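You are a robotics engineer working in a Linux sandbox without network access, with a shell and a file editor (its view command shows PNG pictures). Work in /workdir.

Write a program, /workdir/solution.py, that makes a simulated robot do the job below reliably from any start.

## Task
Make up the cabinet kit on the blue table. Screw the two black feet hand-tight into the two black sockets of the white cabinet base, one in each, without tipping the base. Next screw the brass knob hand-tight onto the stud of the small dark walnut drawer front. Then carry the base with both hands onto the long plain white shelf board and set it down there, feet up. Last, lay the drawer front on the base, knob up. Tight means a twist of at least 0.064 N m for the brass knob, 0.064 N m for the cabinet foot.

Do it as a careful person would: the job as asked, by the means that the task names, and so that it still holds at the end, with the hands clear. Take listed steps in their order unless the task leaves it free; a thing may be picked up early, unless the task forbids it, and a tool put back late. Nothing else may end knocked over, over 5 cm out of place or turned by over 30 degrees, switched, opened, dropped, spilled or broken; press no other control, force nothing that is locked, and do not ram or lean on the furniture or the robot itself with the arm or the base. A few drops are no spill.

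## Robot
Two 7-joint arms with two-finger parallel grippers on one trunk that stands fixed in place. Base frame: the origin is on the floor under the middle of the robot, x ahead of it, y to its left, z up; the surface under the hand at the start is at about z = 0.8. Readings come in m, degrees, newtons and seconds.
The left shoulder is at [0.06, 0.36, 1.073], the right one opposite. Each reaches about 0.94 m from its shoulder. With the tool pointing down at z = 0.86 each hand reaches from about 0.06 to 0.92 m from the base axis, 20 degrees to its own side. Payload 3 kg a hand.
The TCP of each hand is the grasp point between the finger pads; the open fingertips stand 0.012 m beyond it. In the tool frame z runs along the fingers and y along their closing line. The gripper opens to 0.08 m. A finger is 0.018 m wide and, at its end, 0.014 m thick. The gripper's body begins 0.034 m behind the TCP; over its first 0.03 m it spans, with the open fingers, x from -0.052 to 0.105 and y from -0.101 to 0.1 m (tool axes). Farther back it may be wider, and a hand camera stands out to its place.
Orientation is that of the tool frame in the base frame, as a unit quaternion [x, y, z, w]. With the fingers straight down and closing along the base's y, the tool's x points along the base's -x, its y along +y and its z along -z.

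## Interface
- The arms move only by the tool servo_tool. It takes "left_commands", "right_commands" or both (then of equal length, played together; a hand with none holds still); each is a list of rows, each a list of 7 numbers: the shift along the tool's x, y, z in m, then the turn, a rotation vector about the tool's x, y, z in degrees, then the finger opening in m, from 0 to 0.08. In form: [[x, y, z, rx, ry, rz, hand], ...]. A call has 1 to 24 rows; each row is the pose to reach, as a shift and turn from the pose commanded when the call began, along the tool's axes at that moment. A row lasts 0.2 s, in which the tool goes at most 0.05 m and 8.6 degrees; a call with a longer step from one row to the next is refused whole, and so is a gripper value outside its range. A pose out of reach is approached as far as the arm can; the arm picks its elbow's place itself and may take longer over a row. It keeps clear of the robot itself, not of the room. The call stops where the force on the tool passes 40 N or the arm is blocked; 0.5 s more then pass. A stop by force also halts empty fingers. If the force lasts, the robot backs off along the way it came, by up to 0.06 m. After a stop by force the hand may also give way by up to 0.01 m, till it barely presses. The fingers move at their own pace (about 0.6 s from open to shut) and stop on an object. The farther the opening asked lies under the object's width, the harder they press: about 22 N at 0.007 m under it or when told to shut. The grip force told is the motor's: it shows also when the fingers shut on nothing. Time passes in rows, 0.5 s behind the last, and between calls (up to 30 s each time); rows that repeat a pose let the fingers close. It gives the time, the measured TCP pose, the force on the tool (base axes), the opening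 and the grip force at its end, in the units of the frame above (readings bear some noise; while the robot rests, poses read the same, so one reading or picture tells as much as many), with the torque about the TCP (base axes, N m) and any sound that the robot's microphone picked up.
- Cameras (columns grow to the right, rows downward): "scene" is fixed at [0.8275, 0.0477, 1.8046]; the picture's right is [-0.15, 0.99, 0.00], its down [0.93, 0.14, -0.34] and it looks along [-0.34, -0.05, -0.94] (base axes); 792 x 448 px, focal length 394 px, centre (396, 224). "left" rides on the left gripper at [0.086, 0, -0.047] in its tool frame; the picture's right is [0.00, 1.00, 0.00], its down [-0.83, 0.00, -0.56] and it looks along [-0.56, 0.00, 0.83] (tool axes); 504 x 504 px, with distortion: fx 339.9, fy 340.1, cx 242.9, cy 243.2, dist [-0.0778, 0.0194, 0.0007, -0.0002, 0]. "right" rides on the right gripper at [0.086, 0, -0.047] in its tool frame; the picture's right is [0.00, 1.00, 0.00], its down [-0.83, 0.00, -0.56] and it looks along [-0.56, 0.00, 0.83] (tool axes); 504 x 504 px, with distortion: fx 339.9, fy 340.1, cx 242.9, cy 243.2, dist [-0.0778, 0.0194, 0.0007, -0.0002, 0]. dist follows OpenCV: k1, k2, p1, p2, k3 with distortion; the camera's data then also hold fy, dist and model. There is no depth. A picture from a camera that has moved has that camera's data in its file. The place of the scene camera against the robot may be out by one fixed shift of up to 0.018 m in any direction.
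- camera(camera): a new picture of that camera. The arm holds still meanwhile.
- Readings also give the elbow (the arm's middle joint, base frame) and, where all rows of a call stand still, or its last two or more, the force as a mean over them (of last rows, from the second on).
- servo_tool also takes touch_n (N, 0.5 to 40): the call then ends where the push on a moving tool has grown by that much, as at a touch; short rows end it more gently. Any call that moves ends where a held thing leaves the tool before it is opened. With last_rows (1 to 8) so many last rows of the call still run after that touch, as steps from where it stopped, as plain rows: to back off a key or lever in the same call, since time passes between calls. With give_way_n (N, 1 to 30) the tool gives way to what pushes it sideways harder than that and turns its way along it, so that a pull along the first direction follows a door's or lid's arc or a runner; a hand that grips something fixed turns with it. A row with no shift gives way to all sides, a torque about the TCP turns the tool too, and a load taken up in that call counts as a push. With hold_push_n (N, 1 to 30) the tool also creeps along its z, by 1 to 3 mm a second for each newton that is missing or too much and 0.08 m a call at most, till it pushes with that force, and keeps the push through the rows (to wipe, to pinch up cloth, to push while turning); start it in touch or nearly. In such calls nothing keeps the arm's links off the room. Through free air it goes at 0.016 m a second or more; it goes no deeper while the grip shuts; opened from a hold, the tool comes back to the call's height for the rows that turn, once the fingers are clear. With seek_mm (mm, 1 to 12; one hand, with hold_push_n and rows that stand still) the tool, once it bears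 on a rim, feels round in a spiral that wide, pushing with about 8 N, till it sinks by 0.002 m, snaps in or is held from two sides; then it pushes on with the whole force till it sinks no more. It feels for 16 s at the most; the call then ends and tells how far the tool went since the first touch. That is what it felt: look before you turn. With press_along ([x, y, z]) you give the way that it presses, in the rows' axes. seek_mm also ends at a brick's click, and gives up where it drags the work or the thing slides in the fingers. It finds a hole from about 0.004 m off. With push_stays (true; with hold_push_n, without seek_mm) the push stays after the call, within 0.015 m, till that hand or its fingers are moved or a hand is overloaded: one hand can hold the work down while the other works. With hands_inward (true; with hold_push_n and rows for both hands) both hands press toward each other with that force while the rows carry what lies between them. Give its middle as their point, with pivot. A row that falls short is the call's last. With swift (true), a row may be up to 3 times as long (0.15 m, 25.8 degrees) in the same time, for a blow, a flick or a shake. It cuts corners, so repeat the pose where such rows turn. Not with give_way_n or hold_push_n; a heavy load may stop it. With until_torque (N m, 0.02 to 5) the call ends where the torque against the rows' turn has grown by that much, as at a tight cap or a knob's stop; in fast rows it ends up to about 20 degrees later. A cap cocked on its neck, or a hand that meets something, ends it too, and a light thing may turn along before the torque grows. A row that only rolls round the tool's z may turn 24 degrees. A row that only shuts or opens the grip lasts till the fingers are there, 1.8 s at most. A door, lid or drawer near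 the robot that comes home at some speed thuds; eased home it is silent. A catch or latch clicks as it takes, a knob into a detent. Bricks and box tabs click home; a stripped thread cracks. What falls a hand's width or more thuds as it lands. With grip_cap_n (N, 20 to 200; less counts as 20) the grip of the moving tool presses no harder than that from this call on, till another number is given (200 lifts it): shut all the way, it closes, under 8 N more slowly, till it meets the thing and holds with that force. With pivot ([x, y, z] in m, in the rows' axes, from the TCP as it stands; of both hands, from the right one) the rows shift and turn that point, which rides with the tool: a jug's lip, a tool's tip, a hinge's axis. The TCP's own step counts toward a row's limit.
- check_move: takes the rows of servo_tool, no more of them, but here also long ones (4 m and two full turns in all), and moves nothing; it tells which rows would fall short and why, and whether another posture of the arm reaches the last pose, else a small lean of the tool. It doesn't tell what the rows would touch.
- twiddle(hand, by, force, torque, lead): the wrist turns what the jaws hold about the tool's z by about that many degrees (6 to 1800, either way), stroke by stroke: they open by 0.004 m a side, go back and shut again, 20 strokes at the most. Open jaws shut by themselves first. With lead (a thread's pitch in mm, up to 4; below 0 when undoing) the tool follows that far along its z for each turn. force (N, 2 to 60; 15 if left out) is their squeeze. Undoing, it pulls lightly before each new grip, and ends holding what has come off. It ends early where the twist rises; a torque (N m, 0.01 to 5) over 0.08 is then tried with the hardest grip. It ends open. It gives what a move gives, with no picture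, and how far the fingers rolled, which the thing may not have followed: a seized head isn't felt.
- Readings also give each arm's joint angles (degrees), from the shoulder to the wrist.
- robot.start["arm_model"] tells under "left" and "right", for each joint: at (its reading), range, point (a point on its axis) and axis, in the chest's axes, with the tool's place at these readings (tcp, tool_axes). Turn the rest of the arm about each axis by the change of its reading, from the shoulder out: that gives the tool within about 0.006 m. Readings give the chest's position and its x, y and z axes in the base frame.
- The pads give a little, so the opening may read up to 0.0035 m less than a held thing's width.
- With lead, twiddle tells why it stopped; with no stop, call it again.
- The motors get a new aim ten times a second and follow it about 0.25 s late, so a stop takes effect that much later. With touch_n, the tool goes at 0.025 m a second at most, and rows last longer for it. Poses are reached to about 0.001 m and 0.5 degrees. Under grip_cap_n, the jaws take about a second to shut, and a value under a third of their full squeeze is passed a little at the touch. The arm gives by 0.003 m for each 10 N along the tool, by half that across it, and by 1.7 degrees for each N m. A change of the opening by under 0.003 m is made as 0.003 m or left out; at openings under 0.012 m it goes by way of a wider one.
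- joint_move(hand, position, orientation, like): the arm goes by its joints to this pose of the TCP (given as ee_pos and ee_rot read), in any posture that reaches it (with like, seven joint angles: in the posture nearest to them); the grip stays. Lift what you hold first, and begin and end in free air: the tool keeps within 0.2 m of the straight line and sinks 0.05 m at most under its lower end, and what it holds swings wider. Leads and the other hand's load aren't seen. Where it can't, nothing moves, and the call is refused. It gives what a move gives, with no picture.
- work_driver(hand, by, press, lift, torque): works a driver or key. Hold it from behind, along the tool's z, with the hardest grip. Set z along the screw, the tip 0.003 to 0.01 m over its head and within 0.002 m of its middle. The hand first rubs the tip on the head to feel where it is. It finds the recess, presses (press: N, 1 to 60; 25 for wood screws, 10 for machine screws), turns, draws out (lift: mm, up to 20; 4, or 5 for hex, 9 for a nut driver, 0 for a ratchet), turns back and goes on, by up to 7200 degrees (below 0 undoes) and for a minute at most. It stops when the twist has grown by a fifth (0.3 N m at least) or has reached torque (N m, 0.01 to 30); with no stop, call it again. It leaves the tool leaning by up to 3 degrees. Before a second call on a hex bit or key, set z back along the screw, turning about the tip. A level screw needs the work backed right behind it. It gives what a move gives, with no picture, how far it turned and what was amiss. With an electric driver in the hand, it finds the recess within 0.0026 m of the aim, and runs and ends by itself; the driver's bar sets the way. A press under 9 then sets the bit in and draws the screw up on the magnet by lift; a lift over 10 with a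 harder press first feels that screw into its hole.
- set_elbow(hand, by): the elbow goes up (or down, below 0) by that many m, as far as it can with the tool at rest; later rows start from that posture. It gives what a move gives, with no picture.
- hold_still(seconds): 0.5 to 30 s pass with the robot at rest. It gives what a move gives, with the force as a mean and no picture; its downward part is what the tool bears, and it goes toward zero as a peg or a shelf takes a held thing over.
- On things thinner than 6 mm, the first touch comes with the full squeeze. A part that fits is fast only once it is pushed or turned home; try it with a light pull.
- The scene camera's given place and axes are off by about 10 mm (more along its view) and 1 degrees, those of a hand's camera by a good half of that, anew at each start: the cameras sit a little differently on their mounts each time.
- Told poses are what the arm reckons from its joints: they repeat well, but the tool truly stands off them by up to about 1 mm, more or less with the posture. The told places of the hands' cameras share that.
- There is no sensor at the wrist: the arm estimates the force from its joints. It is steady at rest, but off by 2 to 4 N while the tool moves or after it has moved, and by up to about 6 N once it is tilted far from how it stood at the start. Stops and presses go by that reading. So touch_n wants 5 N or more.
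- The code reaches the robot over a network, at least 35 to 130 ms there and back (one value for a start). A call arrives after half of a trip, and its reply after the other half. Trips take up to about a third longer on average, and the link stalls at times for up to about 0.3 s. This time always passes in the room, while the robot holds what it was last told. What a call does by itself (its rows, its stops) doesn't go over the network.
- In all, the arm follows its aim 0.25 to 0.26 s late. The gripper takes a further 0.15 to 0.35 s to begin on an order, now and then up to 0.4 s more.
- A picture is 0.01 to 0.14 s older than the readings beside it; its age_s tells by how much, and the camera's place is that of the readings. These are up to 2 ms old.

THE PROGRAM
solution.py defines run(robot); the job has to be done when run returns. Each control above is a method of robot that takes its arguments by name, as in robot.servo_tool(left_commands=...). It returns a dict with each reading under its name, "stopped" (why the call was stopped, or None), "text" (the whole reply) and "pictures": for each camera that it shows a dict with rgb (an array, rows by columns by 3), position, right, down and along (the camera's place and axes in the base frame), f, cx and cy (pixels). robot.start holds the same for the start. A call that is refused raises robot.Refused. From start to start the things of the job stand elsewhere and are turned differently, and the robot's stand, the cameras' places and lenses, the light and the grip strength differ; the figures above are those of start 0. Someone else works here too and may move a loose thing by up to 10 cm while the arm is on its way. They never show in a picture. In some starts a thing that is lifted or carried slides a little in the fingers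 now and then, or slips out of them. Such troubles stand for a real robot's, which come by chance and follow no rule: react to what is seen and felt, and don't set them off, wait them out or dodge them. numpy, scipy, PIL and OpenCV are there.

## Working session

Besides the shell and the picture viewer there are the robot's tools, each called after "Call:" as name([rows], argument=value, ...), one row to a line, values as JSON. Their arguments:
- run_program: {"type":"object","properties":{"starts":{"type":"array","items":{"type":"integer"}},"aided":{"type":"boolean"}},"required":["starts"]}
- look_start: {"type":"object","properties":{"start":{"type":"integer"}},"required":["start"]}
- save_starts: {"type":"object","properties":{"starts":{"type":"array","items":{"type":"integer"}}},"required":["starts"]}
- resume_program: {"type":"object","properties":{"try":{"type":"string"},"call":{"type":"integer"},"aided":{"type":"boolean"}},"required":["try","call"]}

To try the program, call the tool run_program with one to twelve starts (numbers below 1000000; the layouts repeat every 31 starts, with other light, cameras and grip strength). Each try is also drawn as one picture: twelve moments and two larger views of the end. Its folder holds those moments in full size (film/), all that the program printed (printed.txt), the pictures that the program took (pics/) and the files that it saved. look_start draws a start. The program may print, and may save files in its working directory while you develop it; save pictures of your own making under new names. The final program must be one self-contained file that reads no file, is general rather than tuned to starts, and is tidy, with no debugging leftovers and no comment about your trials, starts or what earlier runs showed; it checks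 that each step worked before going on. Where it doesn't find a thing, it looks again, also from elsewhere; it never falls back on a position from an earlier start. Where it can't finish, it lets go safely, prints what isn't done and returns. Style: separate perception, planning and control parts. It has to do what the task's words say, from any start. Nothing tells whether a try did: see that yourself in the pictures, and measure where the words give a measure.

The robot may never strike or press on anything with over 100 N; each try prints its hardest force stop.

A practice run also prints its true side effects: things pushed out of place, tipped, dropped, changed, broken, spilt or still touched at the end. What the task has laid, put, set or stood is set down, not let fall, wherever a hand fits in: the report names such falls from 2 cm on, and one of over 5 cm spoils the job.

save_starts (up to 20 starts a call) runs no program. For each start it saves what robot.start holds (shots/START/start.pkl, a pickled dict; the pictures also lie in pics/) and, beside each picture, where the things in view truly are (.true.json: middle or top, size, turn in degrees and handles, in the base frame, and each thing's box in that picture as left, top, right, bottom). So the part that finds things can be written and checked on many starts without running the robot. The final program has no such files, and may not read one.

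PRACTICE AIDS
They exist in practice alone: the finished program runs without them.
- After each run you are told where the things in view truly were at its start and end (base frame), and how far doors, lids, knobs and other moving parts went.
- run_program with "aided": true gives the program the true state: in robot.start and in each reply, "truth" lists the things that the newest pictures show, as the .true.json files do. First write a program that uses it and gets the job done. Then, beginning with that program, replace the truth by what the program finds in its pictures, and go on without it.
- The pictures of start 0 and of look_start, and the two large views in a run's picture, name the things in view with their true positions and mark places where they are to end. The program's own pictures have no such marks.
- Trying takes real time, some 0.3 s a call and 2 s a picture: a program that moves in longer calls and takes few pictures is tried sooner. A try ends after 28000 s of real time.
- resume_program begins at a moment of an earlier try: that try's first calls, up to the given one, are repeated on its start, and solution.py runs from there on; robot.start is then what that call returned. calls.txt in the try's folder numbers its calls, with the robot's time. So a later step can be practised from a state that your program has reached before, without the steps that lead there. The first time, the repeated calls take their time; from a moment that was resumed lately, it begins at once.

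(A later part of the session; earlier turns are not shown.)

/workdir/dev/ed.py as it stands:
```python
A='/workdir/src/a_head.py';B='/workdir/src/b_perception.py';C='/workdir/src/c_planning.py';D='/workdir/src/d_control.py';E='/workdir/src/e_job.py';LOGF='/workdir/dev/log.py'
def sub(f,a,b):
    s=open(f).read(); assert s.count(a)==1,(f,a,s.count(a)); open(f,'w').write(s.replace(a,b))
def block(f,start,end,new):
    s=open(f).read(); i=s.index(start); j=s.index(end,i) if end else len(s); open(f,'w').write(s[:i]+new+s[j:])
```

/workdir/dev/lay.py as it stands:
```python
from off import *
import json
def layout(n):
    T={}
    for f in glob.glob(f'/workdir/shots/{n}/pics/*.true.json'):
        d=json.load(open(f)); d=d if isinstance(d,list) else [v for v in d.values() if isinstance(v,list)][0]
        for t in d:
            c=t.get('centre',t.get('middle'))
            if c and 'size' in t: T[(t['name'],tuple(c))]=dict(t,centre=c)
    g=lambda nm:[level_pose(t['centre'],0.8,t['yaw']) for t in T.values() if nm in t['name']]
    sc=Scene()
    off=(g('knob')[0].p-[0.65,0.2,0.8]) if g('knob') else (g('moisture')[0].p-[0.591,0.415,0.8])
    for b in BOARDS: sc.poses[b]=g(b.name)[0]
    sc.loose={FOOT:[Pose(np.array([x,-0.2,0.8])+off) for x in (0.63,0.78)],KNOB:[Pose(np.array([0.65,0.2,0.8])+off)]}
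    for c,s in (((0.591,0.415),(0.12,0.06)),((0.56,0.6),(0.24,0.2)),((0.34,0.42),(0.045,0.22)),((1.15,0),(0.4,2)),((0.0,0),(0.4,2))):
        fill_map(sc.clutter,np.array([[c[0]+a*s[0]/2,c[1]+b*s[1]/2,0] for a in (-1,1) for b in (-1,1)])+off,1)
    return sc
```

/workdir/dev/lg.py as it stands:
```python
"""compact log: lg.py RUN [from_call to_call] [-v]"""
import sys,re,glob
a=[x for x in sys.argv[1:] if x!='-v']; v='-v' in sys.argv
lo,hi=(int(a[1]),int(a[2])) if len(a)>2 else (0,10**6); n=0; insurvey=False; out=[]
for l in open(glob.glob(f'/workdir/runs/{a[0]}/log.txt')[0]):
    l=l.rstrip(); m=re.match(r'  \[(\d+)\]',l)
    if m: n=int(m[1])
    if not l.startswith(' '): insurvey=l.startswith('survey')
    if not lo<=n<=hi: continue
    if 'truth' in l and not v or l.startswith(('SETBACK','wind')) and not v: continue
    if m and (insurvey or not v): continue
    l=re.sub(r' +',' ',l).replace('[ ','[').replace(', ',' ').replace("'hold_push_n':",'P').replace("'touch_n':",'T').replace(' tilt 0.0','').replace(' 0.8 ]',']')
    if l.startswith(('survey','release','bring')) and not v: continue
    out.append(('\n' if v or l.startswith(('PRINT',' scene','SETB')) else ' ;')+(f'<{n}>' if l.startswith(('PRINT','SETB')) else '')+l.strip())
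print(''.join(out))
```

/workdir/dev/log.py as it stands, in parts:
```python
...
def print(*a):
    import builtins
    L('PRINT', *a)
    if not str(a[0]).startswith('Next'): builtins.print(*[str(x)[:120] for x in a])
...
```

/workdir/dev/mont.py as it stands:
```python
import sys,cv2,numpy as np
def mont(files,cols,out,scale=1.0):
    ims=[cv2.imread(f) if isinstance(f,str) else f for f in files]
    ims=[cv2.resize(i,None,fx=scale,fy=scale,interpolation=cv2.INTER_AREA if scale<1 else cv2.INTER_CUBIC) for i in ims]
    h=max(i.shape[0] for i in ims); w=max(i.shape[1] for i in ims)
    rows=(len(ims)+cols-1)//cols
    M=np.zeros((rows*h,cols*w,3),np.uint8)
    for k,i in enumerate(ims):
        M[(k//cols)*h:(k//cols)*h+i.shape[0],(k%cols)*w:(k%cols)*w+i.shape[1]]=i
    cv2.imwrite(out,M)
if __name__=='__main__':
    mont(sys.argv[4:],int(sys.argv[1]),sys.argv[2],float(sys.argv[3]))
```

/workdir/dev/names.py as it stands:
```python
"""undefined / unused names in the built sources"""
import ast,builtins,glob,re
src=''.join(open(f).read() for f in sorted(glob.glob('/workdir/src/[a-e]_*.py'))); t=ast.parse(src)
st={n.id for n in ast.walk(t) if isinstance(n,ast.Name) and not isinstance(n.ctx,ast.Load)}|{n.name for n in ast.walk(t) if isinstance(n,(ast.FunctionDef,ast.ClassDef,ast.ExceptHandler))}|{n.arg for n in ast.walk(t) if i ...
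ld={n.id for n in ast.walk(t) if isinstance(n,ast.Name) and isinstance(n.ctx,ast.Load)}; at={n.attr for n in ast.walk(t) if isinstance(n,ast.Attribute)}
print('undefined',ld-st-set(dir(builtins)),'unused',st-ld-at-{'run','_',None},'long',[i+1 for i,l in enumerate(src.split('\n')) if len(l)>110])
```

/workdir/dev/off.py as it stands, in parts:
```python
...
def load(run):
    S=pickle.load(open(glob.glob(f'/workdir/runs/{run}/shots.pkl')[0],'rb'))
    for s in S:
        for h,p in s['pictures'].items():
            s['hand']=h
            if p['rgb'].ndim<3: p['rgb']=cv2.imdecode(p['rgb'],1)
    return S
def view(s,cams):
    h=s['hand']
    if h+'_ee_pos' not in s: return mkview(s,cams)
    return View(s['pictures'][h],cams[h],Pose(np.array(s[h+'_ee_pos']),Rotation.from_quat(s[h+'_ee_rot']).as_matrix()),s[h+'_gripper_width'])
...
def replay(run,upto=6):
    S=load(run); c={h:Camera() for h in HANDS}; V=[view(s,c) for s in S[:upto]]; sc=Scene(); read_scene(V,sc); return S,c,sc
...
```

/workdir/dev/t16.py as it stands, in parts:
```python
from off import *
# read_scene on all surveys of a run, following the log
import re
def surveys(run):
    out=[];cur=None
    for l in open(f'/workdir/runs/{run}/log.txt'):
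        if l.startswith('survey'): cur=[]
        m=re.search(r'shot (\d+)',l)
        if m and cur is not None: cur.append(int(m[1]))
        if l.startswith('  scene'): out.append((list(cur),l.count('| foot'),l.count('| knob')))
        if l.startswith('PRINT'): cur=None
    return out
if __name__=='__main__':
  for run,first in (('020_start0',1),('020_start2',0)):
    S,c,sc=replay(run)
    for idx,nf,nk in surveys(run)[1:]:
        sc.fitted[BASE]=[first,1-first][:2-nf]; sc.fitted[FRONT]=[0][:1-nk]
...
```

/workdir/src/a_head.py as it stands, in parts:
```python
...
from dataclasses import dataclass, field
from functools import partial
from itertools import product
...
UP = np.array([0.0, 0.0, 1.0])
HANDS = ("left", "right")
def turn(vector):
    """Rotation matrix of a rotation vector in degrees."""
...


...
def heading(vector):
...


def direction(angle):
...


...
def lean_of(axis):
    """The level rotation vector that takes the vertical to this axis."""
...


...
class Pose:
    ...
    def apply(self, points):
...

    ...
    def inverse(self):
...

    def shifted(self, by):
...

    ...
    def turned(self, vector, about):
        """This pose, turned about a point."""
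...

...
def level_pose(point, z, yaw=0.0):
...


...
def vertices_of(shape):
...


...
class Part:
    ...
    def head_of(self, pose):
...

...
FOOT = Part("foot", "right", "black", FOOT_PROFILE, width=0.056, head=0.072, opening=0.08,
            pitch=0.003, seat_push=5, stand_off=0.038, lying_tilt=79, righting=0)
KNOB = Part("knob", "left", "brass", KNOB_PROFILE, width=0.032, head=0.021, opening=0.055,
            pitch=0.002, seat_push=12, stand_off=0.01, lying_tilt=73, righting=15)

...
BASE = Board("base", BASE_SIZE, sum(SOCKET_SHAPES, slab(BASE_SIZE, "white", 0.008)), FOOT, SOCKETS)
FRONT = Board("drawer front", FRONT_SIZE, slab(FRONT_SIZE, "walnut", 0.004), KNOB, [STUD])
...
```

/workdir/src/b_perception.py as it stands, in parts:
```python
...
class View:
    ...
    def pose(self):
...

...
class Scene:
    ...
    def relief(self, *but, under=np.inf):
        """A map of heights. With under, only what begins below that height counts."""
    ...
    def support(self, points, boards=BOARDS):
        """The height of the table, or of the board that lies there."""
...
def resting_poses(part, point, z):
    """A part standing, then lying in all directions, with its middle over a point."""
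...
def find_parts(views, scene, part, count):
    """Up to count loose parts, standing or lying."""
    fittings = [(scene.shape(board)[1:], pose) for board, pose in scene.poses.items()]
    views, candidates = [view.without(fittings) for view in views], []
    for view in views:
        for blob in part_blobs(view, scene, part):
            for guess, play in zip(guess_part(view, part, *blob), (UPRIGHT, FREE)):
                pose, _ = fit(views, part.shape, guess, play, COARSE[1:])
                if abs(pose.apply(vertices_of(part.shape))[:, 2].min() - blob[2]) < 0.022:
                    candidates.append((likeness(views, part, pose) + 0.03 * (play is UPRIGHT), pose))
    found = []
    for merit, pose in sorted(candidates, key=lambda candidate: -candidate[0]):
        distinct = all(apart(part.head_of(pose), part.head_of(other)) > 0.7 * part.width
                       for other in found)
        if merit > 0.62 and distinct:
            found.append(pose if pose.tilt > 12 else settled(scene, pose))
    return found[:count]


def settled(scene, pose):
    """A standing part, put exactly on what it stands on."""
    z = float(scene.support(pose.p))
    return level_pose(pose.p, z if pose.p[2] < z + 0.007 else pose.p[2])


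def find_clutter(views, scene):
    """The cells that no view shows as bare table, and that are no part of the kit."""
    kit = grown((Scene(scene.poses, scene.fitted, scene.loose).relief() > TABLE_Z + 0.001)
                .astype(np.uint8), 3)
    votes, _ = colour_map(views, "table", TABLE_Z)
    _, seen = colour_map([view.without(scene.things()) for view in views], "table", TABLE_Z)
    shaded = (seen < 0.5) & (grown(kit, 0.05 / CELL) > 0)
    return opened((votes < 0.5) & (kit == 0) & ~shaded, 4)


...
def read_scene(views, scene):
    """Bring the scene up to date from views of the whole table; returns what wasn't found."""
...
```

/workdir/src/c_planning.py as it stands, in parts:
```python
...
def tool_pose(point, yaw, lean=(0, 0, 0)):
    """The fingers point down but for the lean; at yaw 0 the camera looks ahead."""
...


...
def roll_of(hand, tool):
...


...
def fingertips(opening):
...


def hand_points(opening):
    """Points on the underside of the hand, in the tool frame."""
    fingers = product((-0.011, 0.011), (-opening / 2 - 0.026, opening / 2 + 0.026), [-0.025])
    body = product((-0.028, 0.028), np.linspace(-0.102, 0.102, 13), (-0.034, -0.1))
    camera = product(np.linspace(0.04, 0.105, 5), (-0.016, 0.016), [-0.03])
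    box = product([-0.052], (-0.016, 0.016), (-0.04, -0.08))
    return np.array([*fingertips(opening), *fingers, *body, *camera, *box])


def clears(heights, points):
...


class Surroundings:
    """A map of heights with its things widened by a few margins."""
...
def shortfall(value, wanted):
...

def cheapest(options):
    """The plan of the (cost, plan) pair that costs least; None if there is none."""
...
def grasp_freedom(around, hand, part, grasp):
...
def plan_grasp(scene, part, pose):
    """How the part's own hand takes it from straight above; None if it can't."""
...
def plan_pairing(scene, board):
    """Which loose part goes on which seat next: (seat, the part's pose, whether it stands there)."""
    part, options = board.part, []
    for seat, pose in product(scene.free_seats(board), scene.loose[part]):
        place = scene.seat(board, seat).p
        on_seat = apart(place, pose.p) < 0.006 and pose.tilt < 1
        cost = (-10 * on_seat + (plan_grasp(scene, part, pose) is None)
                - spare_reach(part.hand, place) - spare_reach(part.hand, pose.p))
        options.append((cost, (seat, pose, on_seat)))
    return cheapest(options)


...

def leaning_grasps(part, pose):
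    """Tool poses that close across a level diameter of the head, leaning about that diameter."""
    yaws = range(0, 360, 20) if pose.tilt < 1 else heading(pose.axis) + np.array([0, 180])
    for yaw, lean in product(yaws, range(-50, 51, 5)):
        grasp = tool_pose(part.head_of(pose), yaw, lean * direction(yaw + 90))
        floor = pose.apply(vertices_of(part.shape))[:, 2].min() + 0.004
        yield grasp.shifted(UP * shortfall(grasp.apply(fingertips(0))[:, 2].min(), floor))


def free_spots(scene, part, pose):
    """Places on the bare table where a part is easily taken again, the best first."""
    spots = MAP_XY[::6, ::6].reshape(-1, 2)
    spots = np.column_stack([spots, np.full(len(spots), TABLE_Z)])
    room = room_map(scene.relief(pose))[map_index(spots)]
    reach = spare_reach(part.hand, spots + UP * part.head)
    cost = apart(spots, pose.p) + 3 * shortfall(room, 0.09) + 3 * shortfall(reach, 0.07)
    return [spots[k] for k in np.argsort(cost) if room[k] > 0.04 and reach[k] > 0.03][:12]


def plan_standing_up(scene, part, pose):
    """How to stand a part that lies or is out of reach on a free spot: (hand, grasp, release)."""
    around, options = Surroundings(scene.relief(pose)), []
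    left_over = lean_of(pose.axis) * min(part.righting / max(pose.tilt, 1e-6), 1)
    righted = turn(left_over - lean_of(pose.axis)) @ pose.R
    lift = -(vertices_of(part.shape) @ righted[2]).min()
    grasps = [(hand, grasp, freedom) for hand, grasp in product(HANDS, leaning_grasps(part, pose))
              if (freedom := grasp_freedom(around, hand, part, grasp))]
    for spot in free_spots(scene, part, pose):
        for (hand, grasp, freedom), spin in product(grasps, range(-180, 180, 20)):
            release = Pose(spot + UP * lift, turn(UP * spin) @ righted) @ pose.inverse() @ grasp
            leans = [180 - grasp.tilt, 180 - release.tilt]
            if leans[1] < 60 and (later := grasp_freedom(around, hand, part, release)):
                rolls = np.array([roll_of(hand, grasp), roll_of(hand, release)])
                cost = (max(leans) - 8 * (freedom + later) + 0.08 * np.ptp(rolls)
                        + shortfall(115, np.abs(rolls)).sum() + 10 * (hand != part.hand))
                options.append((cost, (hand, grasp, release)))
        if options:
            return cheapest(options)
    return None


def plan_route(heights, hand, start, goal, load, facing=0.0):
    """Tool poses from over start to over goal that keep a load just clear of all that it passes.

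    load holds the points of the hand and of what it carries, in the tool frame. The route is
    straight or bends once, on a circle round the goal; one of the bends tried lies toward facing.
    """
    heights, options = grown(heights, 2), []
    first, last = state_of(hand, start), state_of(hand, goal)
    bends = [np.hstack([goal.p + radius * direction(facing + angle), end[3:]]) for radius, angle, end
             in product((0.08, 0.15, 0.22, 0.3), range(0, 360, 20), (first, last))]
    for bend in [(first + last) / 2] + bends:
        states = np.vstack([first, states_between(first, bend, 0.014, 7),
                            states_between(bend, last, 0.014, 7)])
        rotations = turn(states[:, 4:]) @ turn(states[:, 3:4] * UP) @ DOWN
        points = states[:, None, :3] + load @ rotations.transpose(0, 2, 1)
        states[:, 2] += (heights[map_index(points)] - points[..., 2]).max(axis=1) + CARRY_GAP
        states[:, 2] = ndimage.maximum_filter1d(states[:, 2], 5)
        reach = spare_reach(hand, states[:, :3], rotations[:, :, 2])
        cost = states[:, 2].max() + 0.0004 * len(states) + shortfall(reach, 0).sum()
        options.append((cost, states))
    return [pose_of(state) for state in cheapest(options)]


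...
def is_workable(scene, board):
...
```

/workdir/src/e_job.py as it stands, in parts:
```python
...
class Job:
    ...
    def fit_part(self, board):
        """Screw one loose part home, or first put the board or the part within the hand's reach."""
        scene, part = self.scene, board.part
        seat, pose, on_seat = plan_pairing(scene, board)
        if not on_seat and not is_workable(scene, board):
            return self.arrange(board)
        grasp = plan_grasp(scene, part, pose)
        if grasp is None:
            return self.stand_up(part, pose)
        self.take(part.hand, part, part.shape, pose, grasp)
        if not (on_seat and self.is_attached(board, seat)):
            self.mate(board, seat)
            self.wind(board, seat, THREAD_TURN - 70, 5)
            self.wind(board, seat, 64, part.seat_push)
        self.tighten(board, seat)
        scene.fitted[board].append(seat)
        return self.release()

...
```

```bash
cd /workdir/dev && python3 lg.py 028_start53 166 177 -v | cut -c1-220; grep scene ../runs/028_start53/log.txt | tail -1 | cut -c1-400; grep scene ../runs/028_start52/log.txt | tail -1 | cut -c1-400; python3 lg.py 028_start55 17 19 -v | cut -c1-220
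```

```text
scene [] 7.3 s | shelf [0.4001 -0.0502] 90.1 | base [0.7145 -0.0419] 81.7 | drawer front [0.8063 0.2568] 73.0 | knob [0.6952 0.1529 0.8134] tilt 91 like 0.76
<167>PRINT Next: screw in a knob of the drawer front.
fit_part drawer front
stand_up knob
take left knob
[168] t 338.9 17 l [0.6613 0.1743 0.8668] roll 28/-15 lean 19.9 F [-0.2 1.1 0.7] Tz 0.04 w 0.0554 r [0.4995 -0.4401 1.0795] roll -35/-47 lean 0.4 F [0.0 0.0 -0.7] Tz -0.04 w 0.0799
[169] shot 64 left
again knob 0.85 dz 3.6 err [11.4 -6.6] 1.5
[170] t 341.8 11 {T 10} l [0.6762 0.1658 0.816] roll 28/-21 lean 19.9 F [-1.1 1.6 1.1] Tz 0.06 w 0.0554
truth knob [0.682 0.161 0.814] 66.0 75
[171] t 343.5 1 l [0.6761 0.1657 0.8162] roll 28/-21 lean 20.1 F [-1.2 1.6 1.5] Tz 0.05 w 0.0306
set_down
bring 0.0
truth foot [0.732 0.045 0.869] -177.0 0
truth foot [0.704 -0.133 0.869] -63.0 0
truth base [0.718 -0.044 0.815] -99.0 0
truth knob [0.655 0.221 0.837] 51.0 1
[172] t 348.0 17 l [0.6554 0.2218 0.8448] roll -2/-15 lean 55.3 F [-0.4 0.5 -2.0] Tz -0.26 w 0.0306 stopped in row 17 (left hand): the arm was blocked (hand on something outside); the commanded pose is now the measured o
<172>SETBACK in bring stopped in row 17 (left hand): the arm was blocked (hand on something outside); the commanded pose is now the measured one
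<172>SETBACK in set_down stopped in row 17 (left hand): the arm was blocked (hand on something outside); the commanded pose is now the measured one
<172>SETBACK in stand_up stopped in row 17 (left hand): the arm was blocked (hand on something outside); the commanded pose is now the measured one
<172>SETBACK in fit_part stopped in row 17 (left hand): the arm was blocked (hand on something outside); the commanded pose is now the measured one
<172>PRINT Setback: stopped in row 17 (left hand): the arm was blocked (hand on something outside); the commanded pose is now the measured one
let_go
bring
truth foot [0.733 0.045 0.869] -177.0 0
truth foot [0.705 -0.133 0.869] -63.0 0
truth base [0.719 -0.044 0.815] -99.0 0
truth knob [0.682 0.161 0.827] 66.0 75
[173] t 352.1 17 l [0.6759 0.1652 0.8289] roll 28/-19 lean 19.8 F [-1.3 1.5 0.6] Tz 0.09 w 0.0306
[174] t 354.6 11 {T 6} l [0.6755 0.1653 0.8158] roll 28/-21 lean 19.8 F [1.6 0.9 2.1] Tz 0.09 w 0.0306 TOUCH
touch -0.1
release
[175] t 355.8 1 l [0.6756 0.1653 0.8158] roll 28/-21 lean 19.8 F [1.8 0.7 2.2] Tz 0.1 w 0.0546
[176] t 357.1 3 l [0.6598 0.1756 0.8678] roll 27/-18 lean 19.8 F [1.0 -0.4 1.3] Tz -0.07 w 0.0546
survey
  scene [] 8.2 s | shelf [ 0.4001 -0.0502  0.8   ] 90.1 tilt 0.0 | base [ 0.7191 -0.0441  0.8   ] 80.8 tilt 0.0 | drawer front [0.806  0.2563 0.8   ] 73.0 tilt 0.0 | knob [0.6951 0.1526 0.8135] tilt 92 like 0.76
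  scene [] 8.0 s | shelf [ 0.4001 -0.0495  0.8   ] 89.8 tilt 0.0 | base [ 0.7482 -0.0574  0.8   ] -66.3 tilt 0.0 | drawer front [0.8192 0.2105 0.8   ] 130.6 tilt 0.0 | foot [ 0.5994 -0.1535  0.8127] tilt 78 like 0.82 | knob [0.6932 0.1446 0.8138] tilt 90 like 0.74

[17] t 39.7 19 l [0.7024 0.1257 0.8709] roll -14/-0 lean 24.9 F [0.7 1.2 1.0] Tz -0.12 w 0.055 r [0.4997 -0.4387 1.0807] roll -35/-35 lean 0.3 F [0.6 0.6 0.9] Tz -0.14 w 0.0798
[18] shot 7 left
again knob 1.0 dz -0.2 err [-0.4 0.1]
truth front [0.741 0.208 0.809] -40.0 0
[19] t 42.9 12 {T 10} l [0.7005 0.1461 0.832] roll -16/1 lean 24.8 F [0.6 -0.1 2.2] Tz -0.14 w 0.0549 TOUCH
<19>SETBACK in take a hand met something on its way
<19>PRINT Setback: a hand met something on its way
let_go
survey
```

```bash
cd /workdir/runs && grep -o ".\{200\}dragged.\{200\}" 009_start1/printed.txt | head -2; grep -rhoi "[a-z ]*foot panel[a-z ,]*" . ../shots --include=*.txt --include=*.json | sort | uniq -c; cd ../dev; python3 lg.py 028_start52 66 78 -v | cut -c1-170; python3 - <<'E'
from off import *
S=load('028_start52')
print({t['name'] for s in S for t in s['truth']})
E
```

```text
scene [] 7.6 s | shelf [0.4003 -0.0494] 89.8 | base [0.7542 -0.0981] 0.9 | drawer front [0.8194 0.2102] 130.6 | foot [0.6737 -0.2435 0.8116] tilt 64 like 0.77 | knob [0.6
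<66>PRINT Next: screw in a foot of the base.
fit_part base
arrange base
swing 1
take right foot
[67] t 145.9 22 l [0.5005 0.3995 1.0795] roll 40/20 lean 0.3 F [1.4 0.6 -1.0] Tz -0.09 w 0.0798 r [0.6651 -0.1001 0.956] roll 145/138 lean 0.3 F [0.4 1.2 0.8] Tz 0.07 w 0
[68] shot 25 right
again foot 0.5 dz -0.6 err [-0.8 -1.5]
[69] t 148.8 11 {T 10} r [0.6644 -0.1 0.9027] roll 145/138 lean 0.3 F [1.0 1.4 0.1] Tz 0.21 w 0.08
[70] t 150.8 1 r [0.6643 -0.1 0.9028] roll 145/138 lean 0.2 F [0.8 1.5 0.0] Tz 0.21 w 0.055
truth foot [0.711 0.024 0.869] -136.0 0
truth foot [0.587 -0.118 0.822] 16.0 79
truth base [0.754 -0.055 0.815] -61.0 0
[71] t 155.7 22 r [0.7112 0.0231 0.903] roll 72/69 lean 0.2 F [0.3 -1.2 3.8] Tz 0.36 w 0.0548
tighten base 1
[72] shot 26 right
again base 0.89 dz -0.4 err [-1.1 -1.7] -0.6
turned -3.5 Tz 0.36
wind base 1 7 5
truth foot [0.711 0.025 0.869] -141.0 0
truth base [0.748 -0.057 0.815] -66.0 0
[73] t 157.5 3 {P 5} r [0.7111 0.0236 0.903] roll 66/63 lean 0.2 F [0.7 0.3 5.3] Tz 0.57 w 0.0544
[74] shot 27 right
again base 0.82 dz -0.6 err [-1.4 -1.9] -0.1
turned 4.5 Tz 0.57
rel [75 278]
release
[75] t 159.3 1 r [0.7111 0.0236 0.9028] roll 66/63 lean 0.2 F [0.9 0.8 1.0] Tz 0.01 w 0.0796
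[76] t 160.4 3 r [0.7107 0.0234 0.9563] roll 65/62 lean 0.4 F [1.2 1.6 -0.8] Tz 0.12 w 0.0796
survey
{'cordless driver', 'nail batten', 'second nail', 'white cabinet shelf', 'cabinet foot', 'first nail', 'brass knob', 'upturned cabinet base', 'meter power button', 'cordless driver battery', 'walnut drawer front', 'rubber mallet', 'moisture meter', 'driver direction slider', 'driver chuck'}
```

```bash
cd /workdir/runs && grep -n "dragged" 009_start1/printed.txt | cut -c1-300 | head -3; for r in 017* 018* 019*; do echo -n "$r "; grep "truth base" $r/log.txt 2>/dev/null | sed -n '1p;$p' | awk '{$1=$1};1' | tr '\n' ' '; echo; done; cat 028_start52/printed.txt | tail -2 | cut -c1-200; ls 028_start52
```

```text
24:dragged t 146.1 left [0.7567, 0.3124, 0.8407] [ 11.3  -3.4 -74.4] F [3.5, -0.1, 9.0] T [-0.03, 0.7, 0.25] w 0.0796 g 0.0 stop None
017_start12 
017_start2 
017_start3 
017_start7 
018_start12 
018_start2 
018_start3 
019_start0 
019_start2 
Setback: there is no way to take the foot
Not done: screw in a foot of the base; screw in a knob of the drawer front; carry the base onto the shelf; lay the drawe
calls.txt
film
film.png
log.txt
pics
printed.txt
shots.pkl
solution.py
```

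```bash
cd /workdir/dev && python3 - <<'E'
from ed import *
sub(A,"lying_tilt=73, righting=15","lying_tilt=75, righting=15")
sub(B,"            found.append(pose if pose.tilt > 12 else settled(scene, pose))\n","            found.append(settled(scene, part, pose))\n")
block(B,"def settled(","def find_clutter",'''def settled(scene, part, pose):
    """A part's pose, put exactly upright on what it stands on, or no flatter than it can lie."""
    if pose.tilt > 12:
        return pose.turned(lean_of(pose.axis) * min(part.lying_tilt / pose.tilt - 1, 0), part.head_of(pose))
    z = float(scene.support(pose.p))
    return level_pose(pose.p, z if pose.p[2] < z + 0.007 else pose.p[2])


''')
sub(C,'''    """Points on the underside of the hand, in the tool frame."""
''','''    """Points on the underside of the hand and the wrist, in the tool frame."""
''')
sub(C,'''    return np.array([*fingertips(opening), *fingers, *body, *camera, *box])
''','''    wrist = [radius * direction(angle) - back * UP for angle in range(0, 360, 20)
             for radius, back in ((0.06, 0.1), (0.06, 0.14), (0.1, 0.16), (0.14, 0.2))]
    return np.array([*fingertips(opening), *fingers, *body, *camera, *box, *wrist])
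''')
block(C,"def leaning_grasps(","def free_spots",'''def leaning_grasps(part, pose, any_way):
    """Tool poses that close across the head and lean about that line: a level diameter, or any line."""
    yaws = range(0, 360, 20) if any_way else heading(pose.axis) + np.array([0, 180])
    floor = pose.apply(vertices_of(part.shape))[:, 2].min() + 0.004
    for yaw, lean, rise in product(yaws, range(-50, 51, 10 if any_way else 5), (0, part.width / 7)):
        grasp = tool_pose(part.head_of(pose), yaw, lean * direction(yaw + 90))
        yield grasp.shifted(UP * max(floor - grasp.apply(fingertips(0))[:, 2].min(), rise))


''')
block(C,"def plan_standing_up(","def plan_route",'''def plan_moving(scene, part, pose, tilt):
    """How to put a part on a free spot, with this tilt at most: (hand, grasp, release)."""
    around, options = Surroundings(scene.relief(pose)), []
    righted = turn(lean_of(pose.axis) * min(tilt / max(pose.tilt, 1e-6) - 1, 0)) @ pose.R
    lift = -(vertices_of(part.shape) @ righted[2]).min()
    any_way = pose.tilt < 1 or (part is KNOB and pose.tilt < tilt)
    grasps = [(hand, grasp, freedom) for hand, grasp in product(HANDS, leaning_grasps(part, pose, any_way))
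              if (freedom := grasp_freedom(around, hand, part, grasp))]
    for spot in free_spots(scene, part, pose):
        for (hand, grasp, freedom), spin in product(grasps, range(-180, 180, 20)):
            release = Pose(spot + UP * lift, turn(UP * spin) @ righted) @ pose.inverse() @ grasp
            leans = [180 - grasp.tilt, 180 - release.tilt]
            if leans[1] < 60 and (later := grasp_freedom(around, hand, part, release)):
                rolls = np.array([roll_of(hand, grasp), roll_of(hand, release)])
                cost = (max(leans) - 8 * (freedom + later) + 0.08 * np.ptp(rolls) + 1000 * grasp.p[2]
                        + shortfall(115, np.abs(rolls)).sum() + 10 * (hand != part.hand))
                options.append((cost, (hand, grasp, release)))
        if options:
            return cheapest(options)
    return None


def plan_standing_up(scene, part, pose):
    """How to stand a part within reach; if it lies too hemmed in for that, how to lay it clear first."""
    return plan_moving(scene, part, pose, part.righting) or plan_moving(scene, part, pose, 180)


''')
sub(C,'''        cost = (-10 * on_seat + (plan_grasp(scene, part, pose) is None)
''','''        cost = (-10 * on_seat - 3 * (pose.tilt > 1) + (plan_grasp(scene, part, pose) is None)
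''')
sub(C,"def hand_points(","@cache\ndef hand_points(")
sub(A,"from functools import partial","from functools import cache, partial")
sub(E,"        if not on_seat and not is_workable(scene, board):","        if pose.tilt < 1 and not on_seat and not is_workable(scene, board):")
E
python3 --version; cat > t20.py <<'E'
from t16 import *
for run,fit_,part in (('028_start52',[1],FOOT),('028_start52',[1],KNOB),('028_start53',[0,1],KNOB)):
    S,c,sc=replay(run); sc.fitted[BASE]=fit_
    idx=surveys(run)[-1][0]; V=[view(S[i],c) for i in idx]; read_scene(V,sc); p=sc.loose[part][0]
    t=time.time(); pl=plan_standing_up(sc,part,p)
    print(run,part.name,p.p,p.tilt,pl and (pl[0],pl[1].p,180-pl[1].tilt,pl[2].p,180-pl[2].tilt,(pl[2]@pl[1].inverse()@p).tilt),time.time()-t)
from lay import *
rng=np.random.default_rng(0); res=[]
for k in range(60):
    sc=layout(k%31); part=(FOOT,KNOB)[k%2]; old=sc.loose[part].pop(0)
    if part is KNOB: sc.loose[FOOT]=[]; sc.fitted[BASE]=[0,1]; b=sc.poses[BASE]; sc.poses[BASE]=b.turned(UP*90,b.p).shifted([-0.02,-0.01,0])
    goal=sc.poses[BASE if part is FOOT else FRONT].p; R=sc.relief()
    while True:
        q=old.p+(goal-old.p)*rng.uniform(0,1)+np.append(rng.normal(0,0.05,2),0); z=float(sc.support(q))
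        p=resting_poses(part,q,z)[rng.integers(1,25)]
        if clears(R,p.apply(vertices_of(part.shape))+UP*0.001): break
    sc.loose[part].append(p); t=time.time(); pl=plan_standing_up(sc,part,p)
    res.append(part.name[0]+(':none'+str(q[:2].round(2)) if not pl else f"{(pl[2]@pl[1].inverse()@p).tilt:.0f}/{180-pl[1].tilt:.0f}+{180-pl[2].tilt:.0f}")+(f"({time.time()-t:.0f}s)" if time.time()-t>3 else ''))
print(*res)
E
python3 t20.py
```

```text
Python 3.13.15
028_start52 foot [ 0.5994 -0.1535  0.8127] 78.05701303446511 ('right', array([ 0.576 , -0.087 ,  0.8356]), 40.0, array([ 0.6012, -0.1713,  0.8737]), 38.057013034465086, 8.171924128837311e-15) 0.09895896911621094
028_start52 knob [0.6926 0.1448 0.8085] 74.99999999999999 ('left', array([0.6744, 0.1538, 0.8185]), 25.0, array([0.675 , 0.1731, 0.8253]), 35.0, 14.999999999999996) 0.14145994186401367
028_start53 knob [0.6944 0.1531 0.8076] 74.99999999999999 ('left', array([0.677 , 0.1635, 0.8146]), 10.0, array([0.6493, 0.2169, 0.8238]), 50.0, 15.00000000000002) 0.06423091888427734
f0/40+39 k15/35+25 f0/40+39 k15/25+35 f0/40+39 k15/25+35 f79/25+25 k15/15+45 f0/20+59 k15/35+25 f0/30+49 k15/35+25 f0/35+44 k75/10+10 f0/40+39 k75/0+0 f79/0+0 k15/35+25 f0/40+39 k15/15+45 f0/30+49 k75/0+0 f0/30+49 k75/0+0 f79/0+0 k75/0+0 f0/40+39 k75/0+0 f0/40+39 k15/50+10 f0/35+44 k75/0+0 f0/40+39 k15/30+30 f79/0+0 k15/15+45 f0/30+49 k75/0+0 f0/35+44 k15/25+35 f:none[ 0.74 -0.15] k75/10+10 f0/40+39 k15/25+35 f79/0+0 k75/0+0 f79/5+5 k15/35+25 f0/40+39 k75/20+20 f0/40+39 k75/0+0 f0/40+39 k75/0+0 f0/40+39 k75/0+0 f0/40+39 k15/25+35 f0/30+49 k15/25+35
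```

```bash
cd /workdir && ls && cat dev/build.sh && wc -l src/*.py && cat src/a_head.py
```

```text
dev
pics
runs
shots
solution.py
src
start0
#!/bin/bash
# usage: build.sh [dev tails...]
cd /workdir; cat src/[a-e]_*.py "$@" > solution.py; python3 -m py_compile solution.py && wc -l solution.py; rm -rf __pycache__
python3 dev/names.py
  248 src/a_head.py
  556 src/b_perception.py
  465 src/c_planning.py
  154 src/d_control.py
  320 src/e_job.py
 1743 total
"""Make up the cabinet kit: feet into the base, knob onto the drawer front,
base onto the shelf with both hands, drawer front onto the base.

The file has five parts: geometry and the kit's shapes, perception, planning,
control, and the job. Lengths are in m, angles in degrees, forces in N.
"""
from contextlib import suppress
from copy import copy
from dataclasses import dataclass, field
from functools import cache, partial
from itertools import product

import cv2
import numpy as np
from scipy import ndimage
from scipy.spatial import ConvexHull
from scipy.spatial.transform import Rotation


class Setback(Exception):
    """A step went wrong, or a thing is not where it was: let go, look again and go on."""


# =============================================================================
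# Geometry and the kit's shapes
# =============================================================================

UP = np.array([0.0, 0.0, 1.0])
HANDS = ("left", "right")


def turn(vector):
    """Rotation matrix of a rotation vector in degrees."""
    return Rotation.from_rotvec(np.array(vector, float), degrees=True).as_matrix()


def turn_vector(matrix):
    return Rotation.from_matrix(matrix).as_rotvec(degrees=True)


def wrap(angle, period=360.0):
    return (angle + period / 2) % period - period / 2


def heading(vector):
    return float(np.degrees(np.arctan2(vector[1], vector[0])))


def direction(angle):
    return turn(UP * angle)[:, 0]


def at_height(point, z):
    return np.array([point[0], point[1], z])


def apart(a, b):
    """Distance of points as seen from above."""
    return np.linalg.norm(np.asarray(a)[..., :2] - np.asarray(b)[..., :2], axis=-1)


def lean_of(axis):
    """The level rotation vector that takes the vertical to this axis."""
    hinge = np.cross(UP, axis)
    size = np.linalg.norm(hinge)
    angle = np.degrees(np.arctan2(size, axis[2]))
    return hinge / size * angle if size > 1e-9 else np.array([angle, 0.0, 0.0])


@dataclass(eq=False)
class Pose:
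    p: np.ndarray
    R: np.ndarray = field(default_factory=lambda: np.eye(3))

    def apply(self, points):
        return np.asarray(points) @ self.R.T + self.p

    def __matmul__(self, other):
        return Pose(self.apply(other.p), self.R @ other.R)

    def inverse(self):
        return Pose(-self.R.T @ self.p, self.R.T)

    def shifted(self, by):
        return Pose(self.p + by, self.R)

    def at(self, z):
        return Pose(at_height(self.p, z), self.R)

    def turned(self, vector, about):
        """This pose, turned about a point."""
        rotation = turn(vector)
        return Pose(about + rotation @ (self.p - about), rotation @ self.R)

    @property
    def axis(self):
        return self.R[:, 2]

    @property
    def yaw(self):
        return heading(self.R[:, 0])

    @property
    def tilt(self):
        return float(np.linalg.norm(lean_of(self.axis)))


ORIGIN = Pose(np.zeros(3))


def level_pose(point, z, yaw=0.0):
    return Pose(at_height(point, z), turn(UP * yaw))


class Piece:
    """A convex solid of one colour, with sample points along its edges."""

    def __init__(self, vertices, colour, spacing, edges_above=-1.0):
        self.vertices, self.colour = np.array(vertices, float), colour
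        hull = ConvexHull(self.vertices)
        self.planes = np.unique(hull.equations.round(7), axis=0)
        samples = []
        for face, neighbours in enumerate(hull.neighbors):
            for other in neighbours[neighbours > face]:
                first, second = hull.equations[[face, other], :3]
                a, b = self.vertices[np.intersect1d(hull.simplices[face], hull.simplices[other])]
                if first @ second > 0.9999 or min(a[2], b[2]) < edges_above:
                    continue
                length = np.linalg.norm(b - a)
                count = max(1, round(length / spacing))
                samples += [(a + (b - a) * (k + 0.5) / count, (b - a) / length, first, second)
                            for k in range(count)]
        self.points, self.tangents, self.face_a, self.face_b = np.swapaxes(samples, 0, 1)

    def crossed_by(self, eye, rays, until):
        """Which of the lines eye + t * ray, with 0 < t < until, pass through the solid."""
        slope = rays @ self.planes[:, :3].T
        slope[slope == 0] = 1e-12
        t = -(self.planes[:, :3] @ eye + self.planes[:, 3] + 1e-4) / slope
        enters = np.where(slope < 0, t, 0).max(axis=1)
        leaves = np.where(slope > 0, t, until).min(axis=1)
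        return enters < np.minimum(leaves, until)


def slab(size, colour, spacing):
    """A board. Only its top edges are used: the lower ones lie in its own shadow."""
    rounded = size - [0.0008, 0.0008, 0.0004]
    corners = np.array(list(product((-0.5, 0.5), (-0.5, 0.5), (0, 1)))) * rounded
    return [Piece(corners, colour, spacing, edges_above=size[2] / 2)]


def lathe(profile, colour, spacing, origin=(0, 0, 0)):
    """A round part, from (radius, height) pairs, bottom first."""
    circle = np.array([direction(angle) for angle in range(0, 360, 10)])
    rings = [circle * radius + UP * z + origin for radius, z in profile]
    return [Piece(np.vstack([low, high]), colour, spacing)
            for low, high in zip(rings, rings[1:]) if high[0, 2] > low[0, 2]]


def vertices_of(shape):
    return np.vstack([piece.vertices for piece in shape])


def pad_shape(opening):
    """The black finger pads, in the tool frame."""
    boxes = [((-0.0086, 0.0079), (-0.0003, 0.0079)), ((0.0077, 0.008), (0.0005, 0.0095))]
    return [Piece(list(product(x, side * (opening / 2 + np.array(y)), (-0.0054, 0.0106))),
                  "black", 0.001) for side in (-1, 1) for x, y in boxes]


TABLE_Z = 0.8
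SHELF_SIZE = np.array([0.55, 0.30, 0.016])
BASE_SIZE = np.array([0.30, 0.20, 0.018])
FRONT_SIZE = np.array([0.16, 0.09, 0.018])
SOCKETS = np.array([[0.09, 0, 0.03], [-0.09, 0, 0.03]])   # their tops, on the base
STUD = UP * FRONT_SIZE[2]                                 # its root, on the drawer front
STUD_LENGTH = 0.007
THREAD_TURN = 540.0                                       # from where a thread takes to its seat

SOCKET_PROFILE = [(0.0246, -0.012), (0.0246, 0)]
FOOT_PROFILE = [(0.0145, 0), (0.0145, 0.0652), (0.0273, 0.0652), (0.0273, 0.0785)]
KNOB_PROFILE = [(0.0107, 0), (0.007, 0.006), (0.007, 0.011), (0.0156, 0.0178), (0.0156, 0.0248),
                (0.0087, 0.0297), (0.001, 0.031)]

SOCKET_SHAPES = [lathe(SOCKET_PROFILE, "black", 0.003, socket) for socket in SOCKETS]


@dataclass(eq=False)
class Part:
    """A kind of screw-on part. Its frame has the origin under it and z along its axis."""
    name: str
    hand: str
    colour: str
    profile: list
    width: float        # of the head, by which it is held
    head: float         # height of the head's middle
    opening: float      # of the fingers round the head
    pitch: float        # of the thread
    seat_push: float    # keeps the board from turning until the twist is well over hand-tight
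    stand_off: float    # held this far beyond its seat, it leaves the seat in the camera's view
    lying_tilt: float   # of its axis when it lies on its side
    righting: float     # it rights itself when let go with this tilt

    def __post_init__(self):
        self.shape = self.shape_at(np.zeros(3))

    def shape_at(self, origin):
        return lathe(self.profile, self.colour, self.width / 15, origin)

    def head_of(self, pose):
        return pose.apply(UP * self.head)

    @property
    def travel(self):
        return self.pitch * THREAD_TURN / 360


FOOT = Part("foot", "right", "black", FOOT_PROFILE, width=0.056, head=0.072, opening=0.08,
            pitch=0.003, seat_push=5, stand_off=0.038, lying_tilt=79, righting=0)
KNOB = Part("knob", "left", "brass", KNOB_PROFILE, width=0.032, head=0.021, opening=0.055,
            pitch=0.002, seat_push=12, stand_off=0.01, lying_tilt=75, righting=15)


@dataclass(eq=False)
class Board:
    """A kind of board. Its frame has the origin under its middle and x along its length."""
    name: str
    size: np.ndarray
    bare: list
    part: Part = None
    seats: tuple = ()   # where its parts sit when they are screwed home

    def __post_init__(self):
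        self.fittings = [self.part.shape_at(seat) for seat in self.seats]

    def rim(self, pose):
        return pose.apply(self.bare[0].points)

    def inset(self, pose, points):
        """How far points lie inside the board's outline, as seen from above."""
        local = (np.asarray(points) - pose.p) @ turn(UP * pose.yaw)
        return np.min(self.size[:2] / 2 - np.abs(local[..., :2]), axis=-1)


SHELF = Board("shelf", SHELF_SIZE, slab(SHELF_SIZE, "white", 0.012))
BASE = Board("base", BASE_SIZE, sum(SOCKET_SHAPES, slab(BASE_SIZE, "white", 0.008)), FOOT, SOCKETS)
FRONT = Board("drawer front", FRONT_SIZE, slab(FRONT_SIZE, "walnut", 0.004), KNOB, [STUD])
BOARDS = (SHELF, BASE, FRONT)
```

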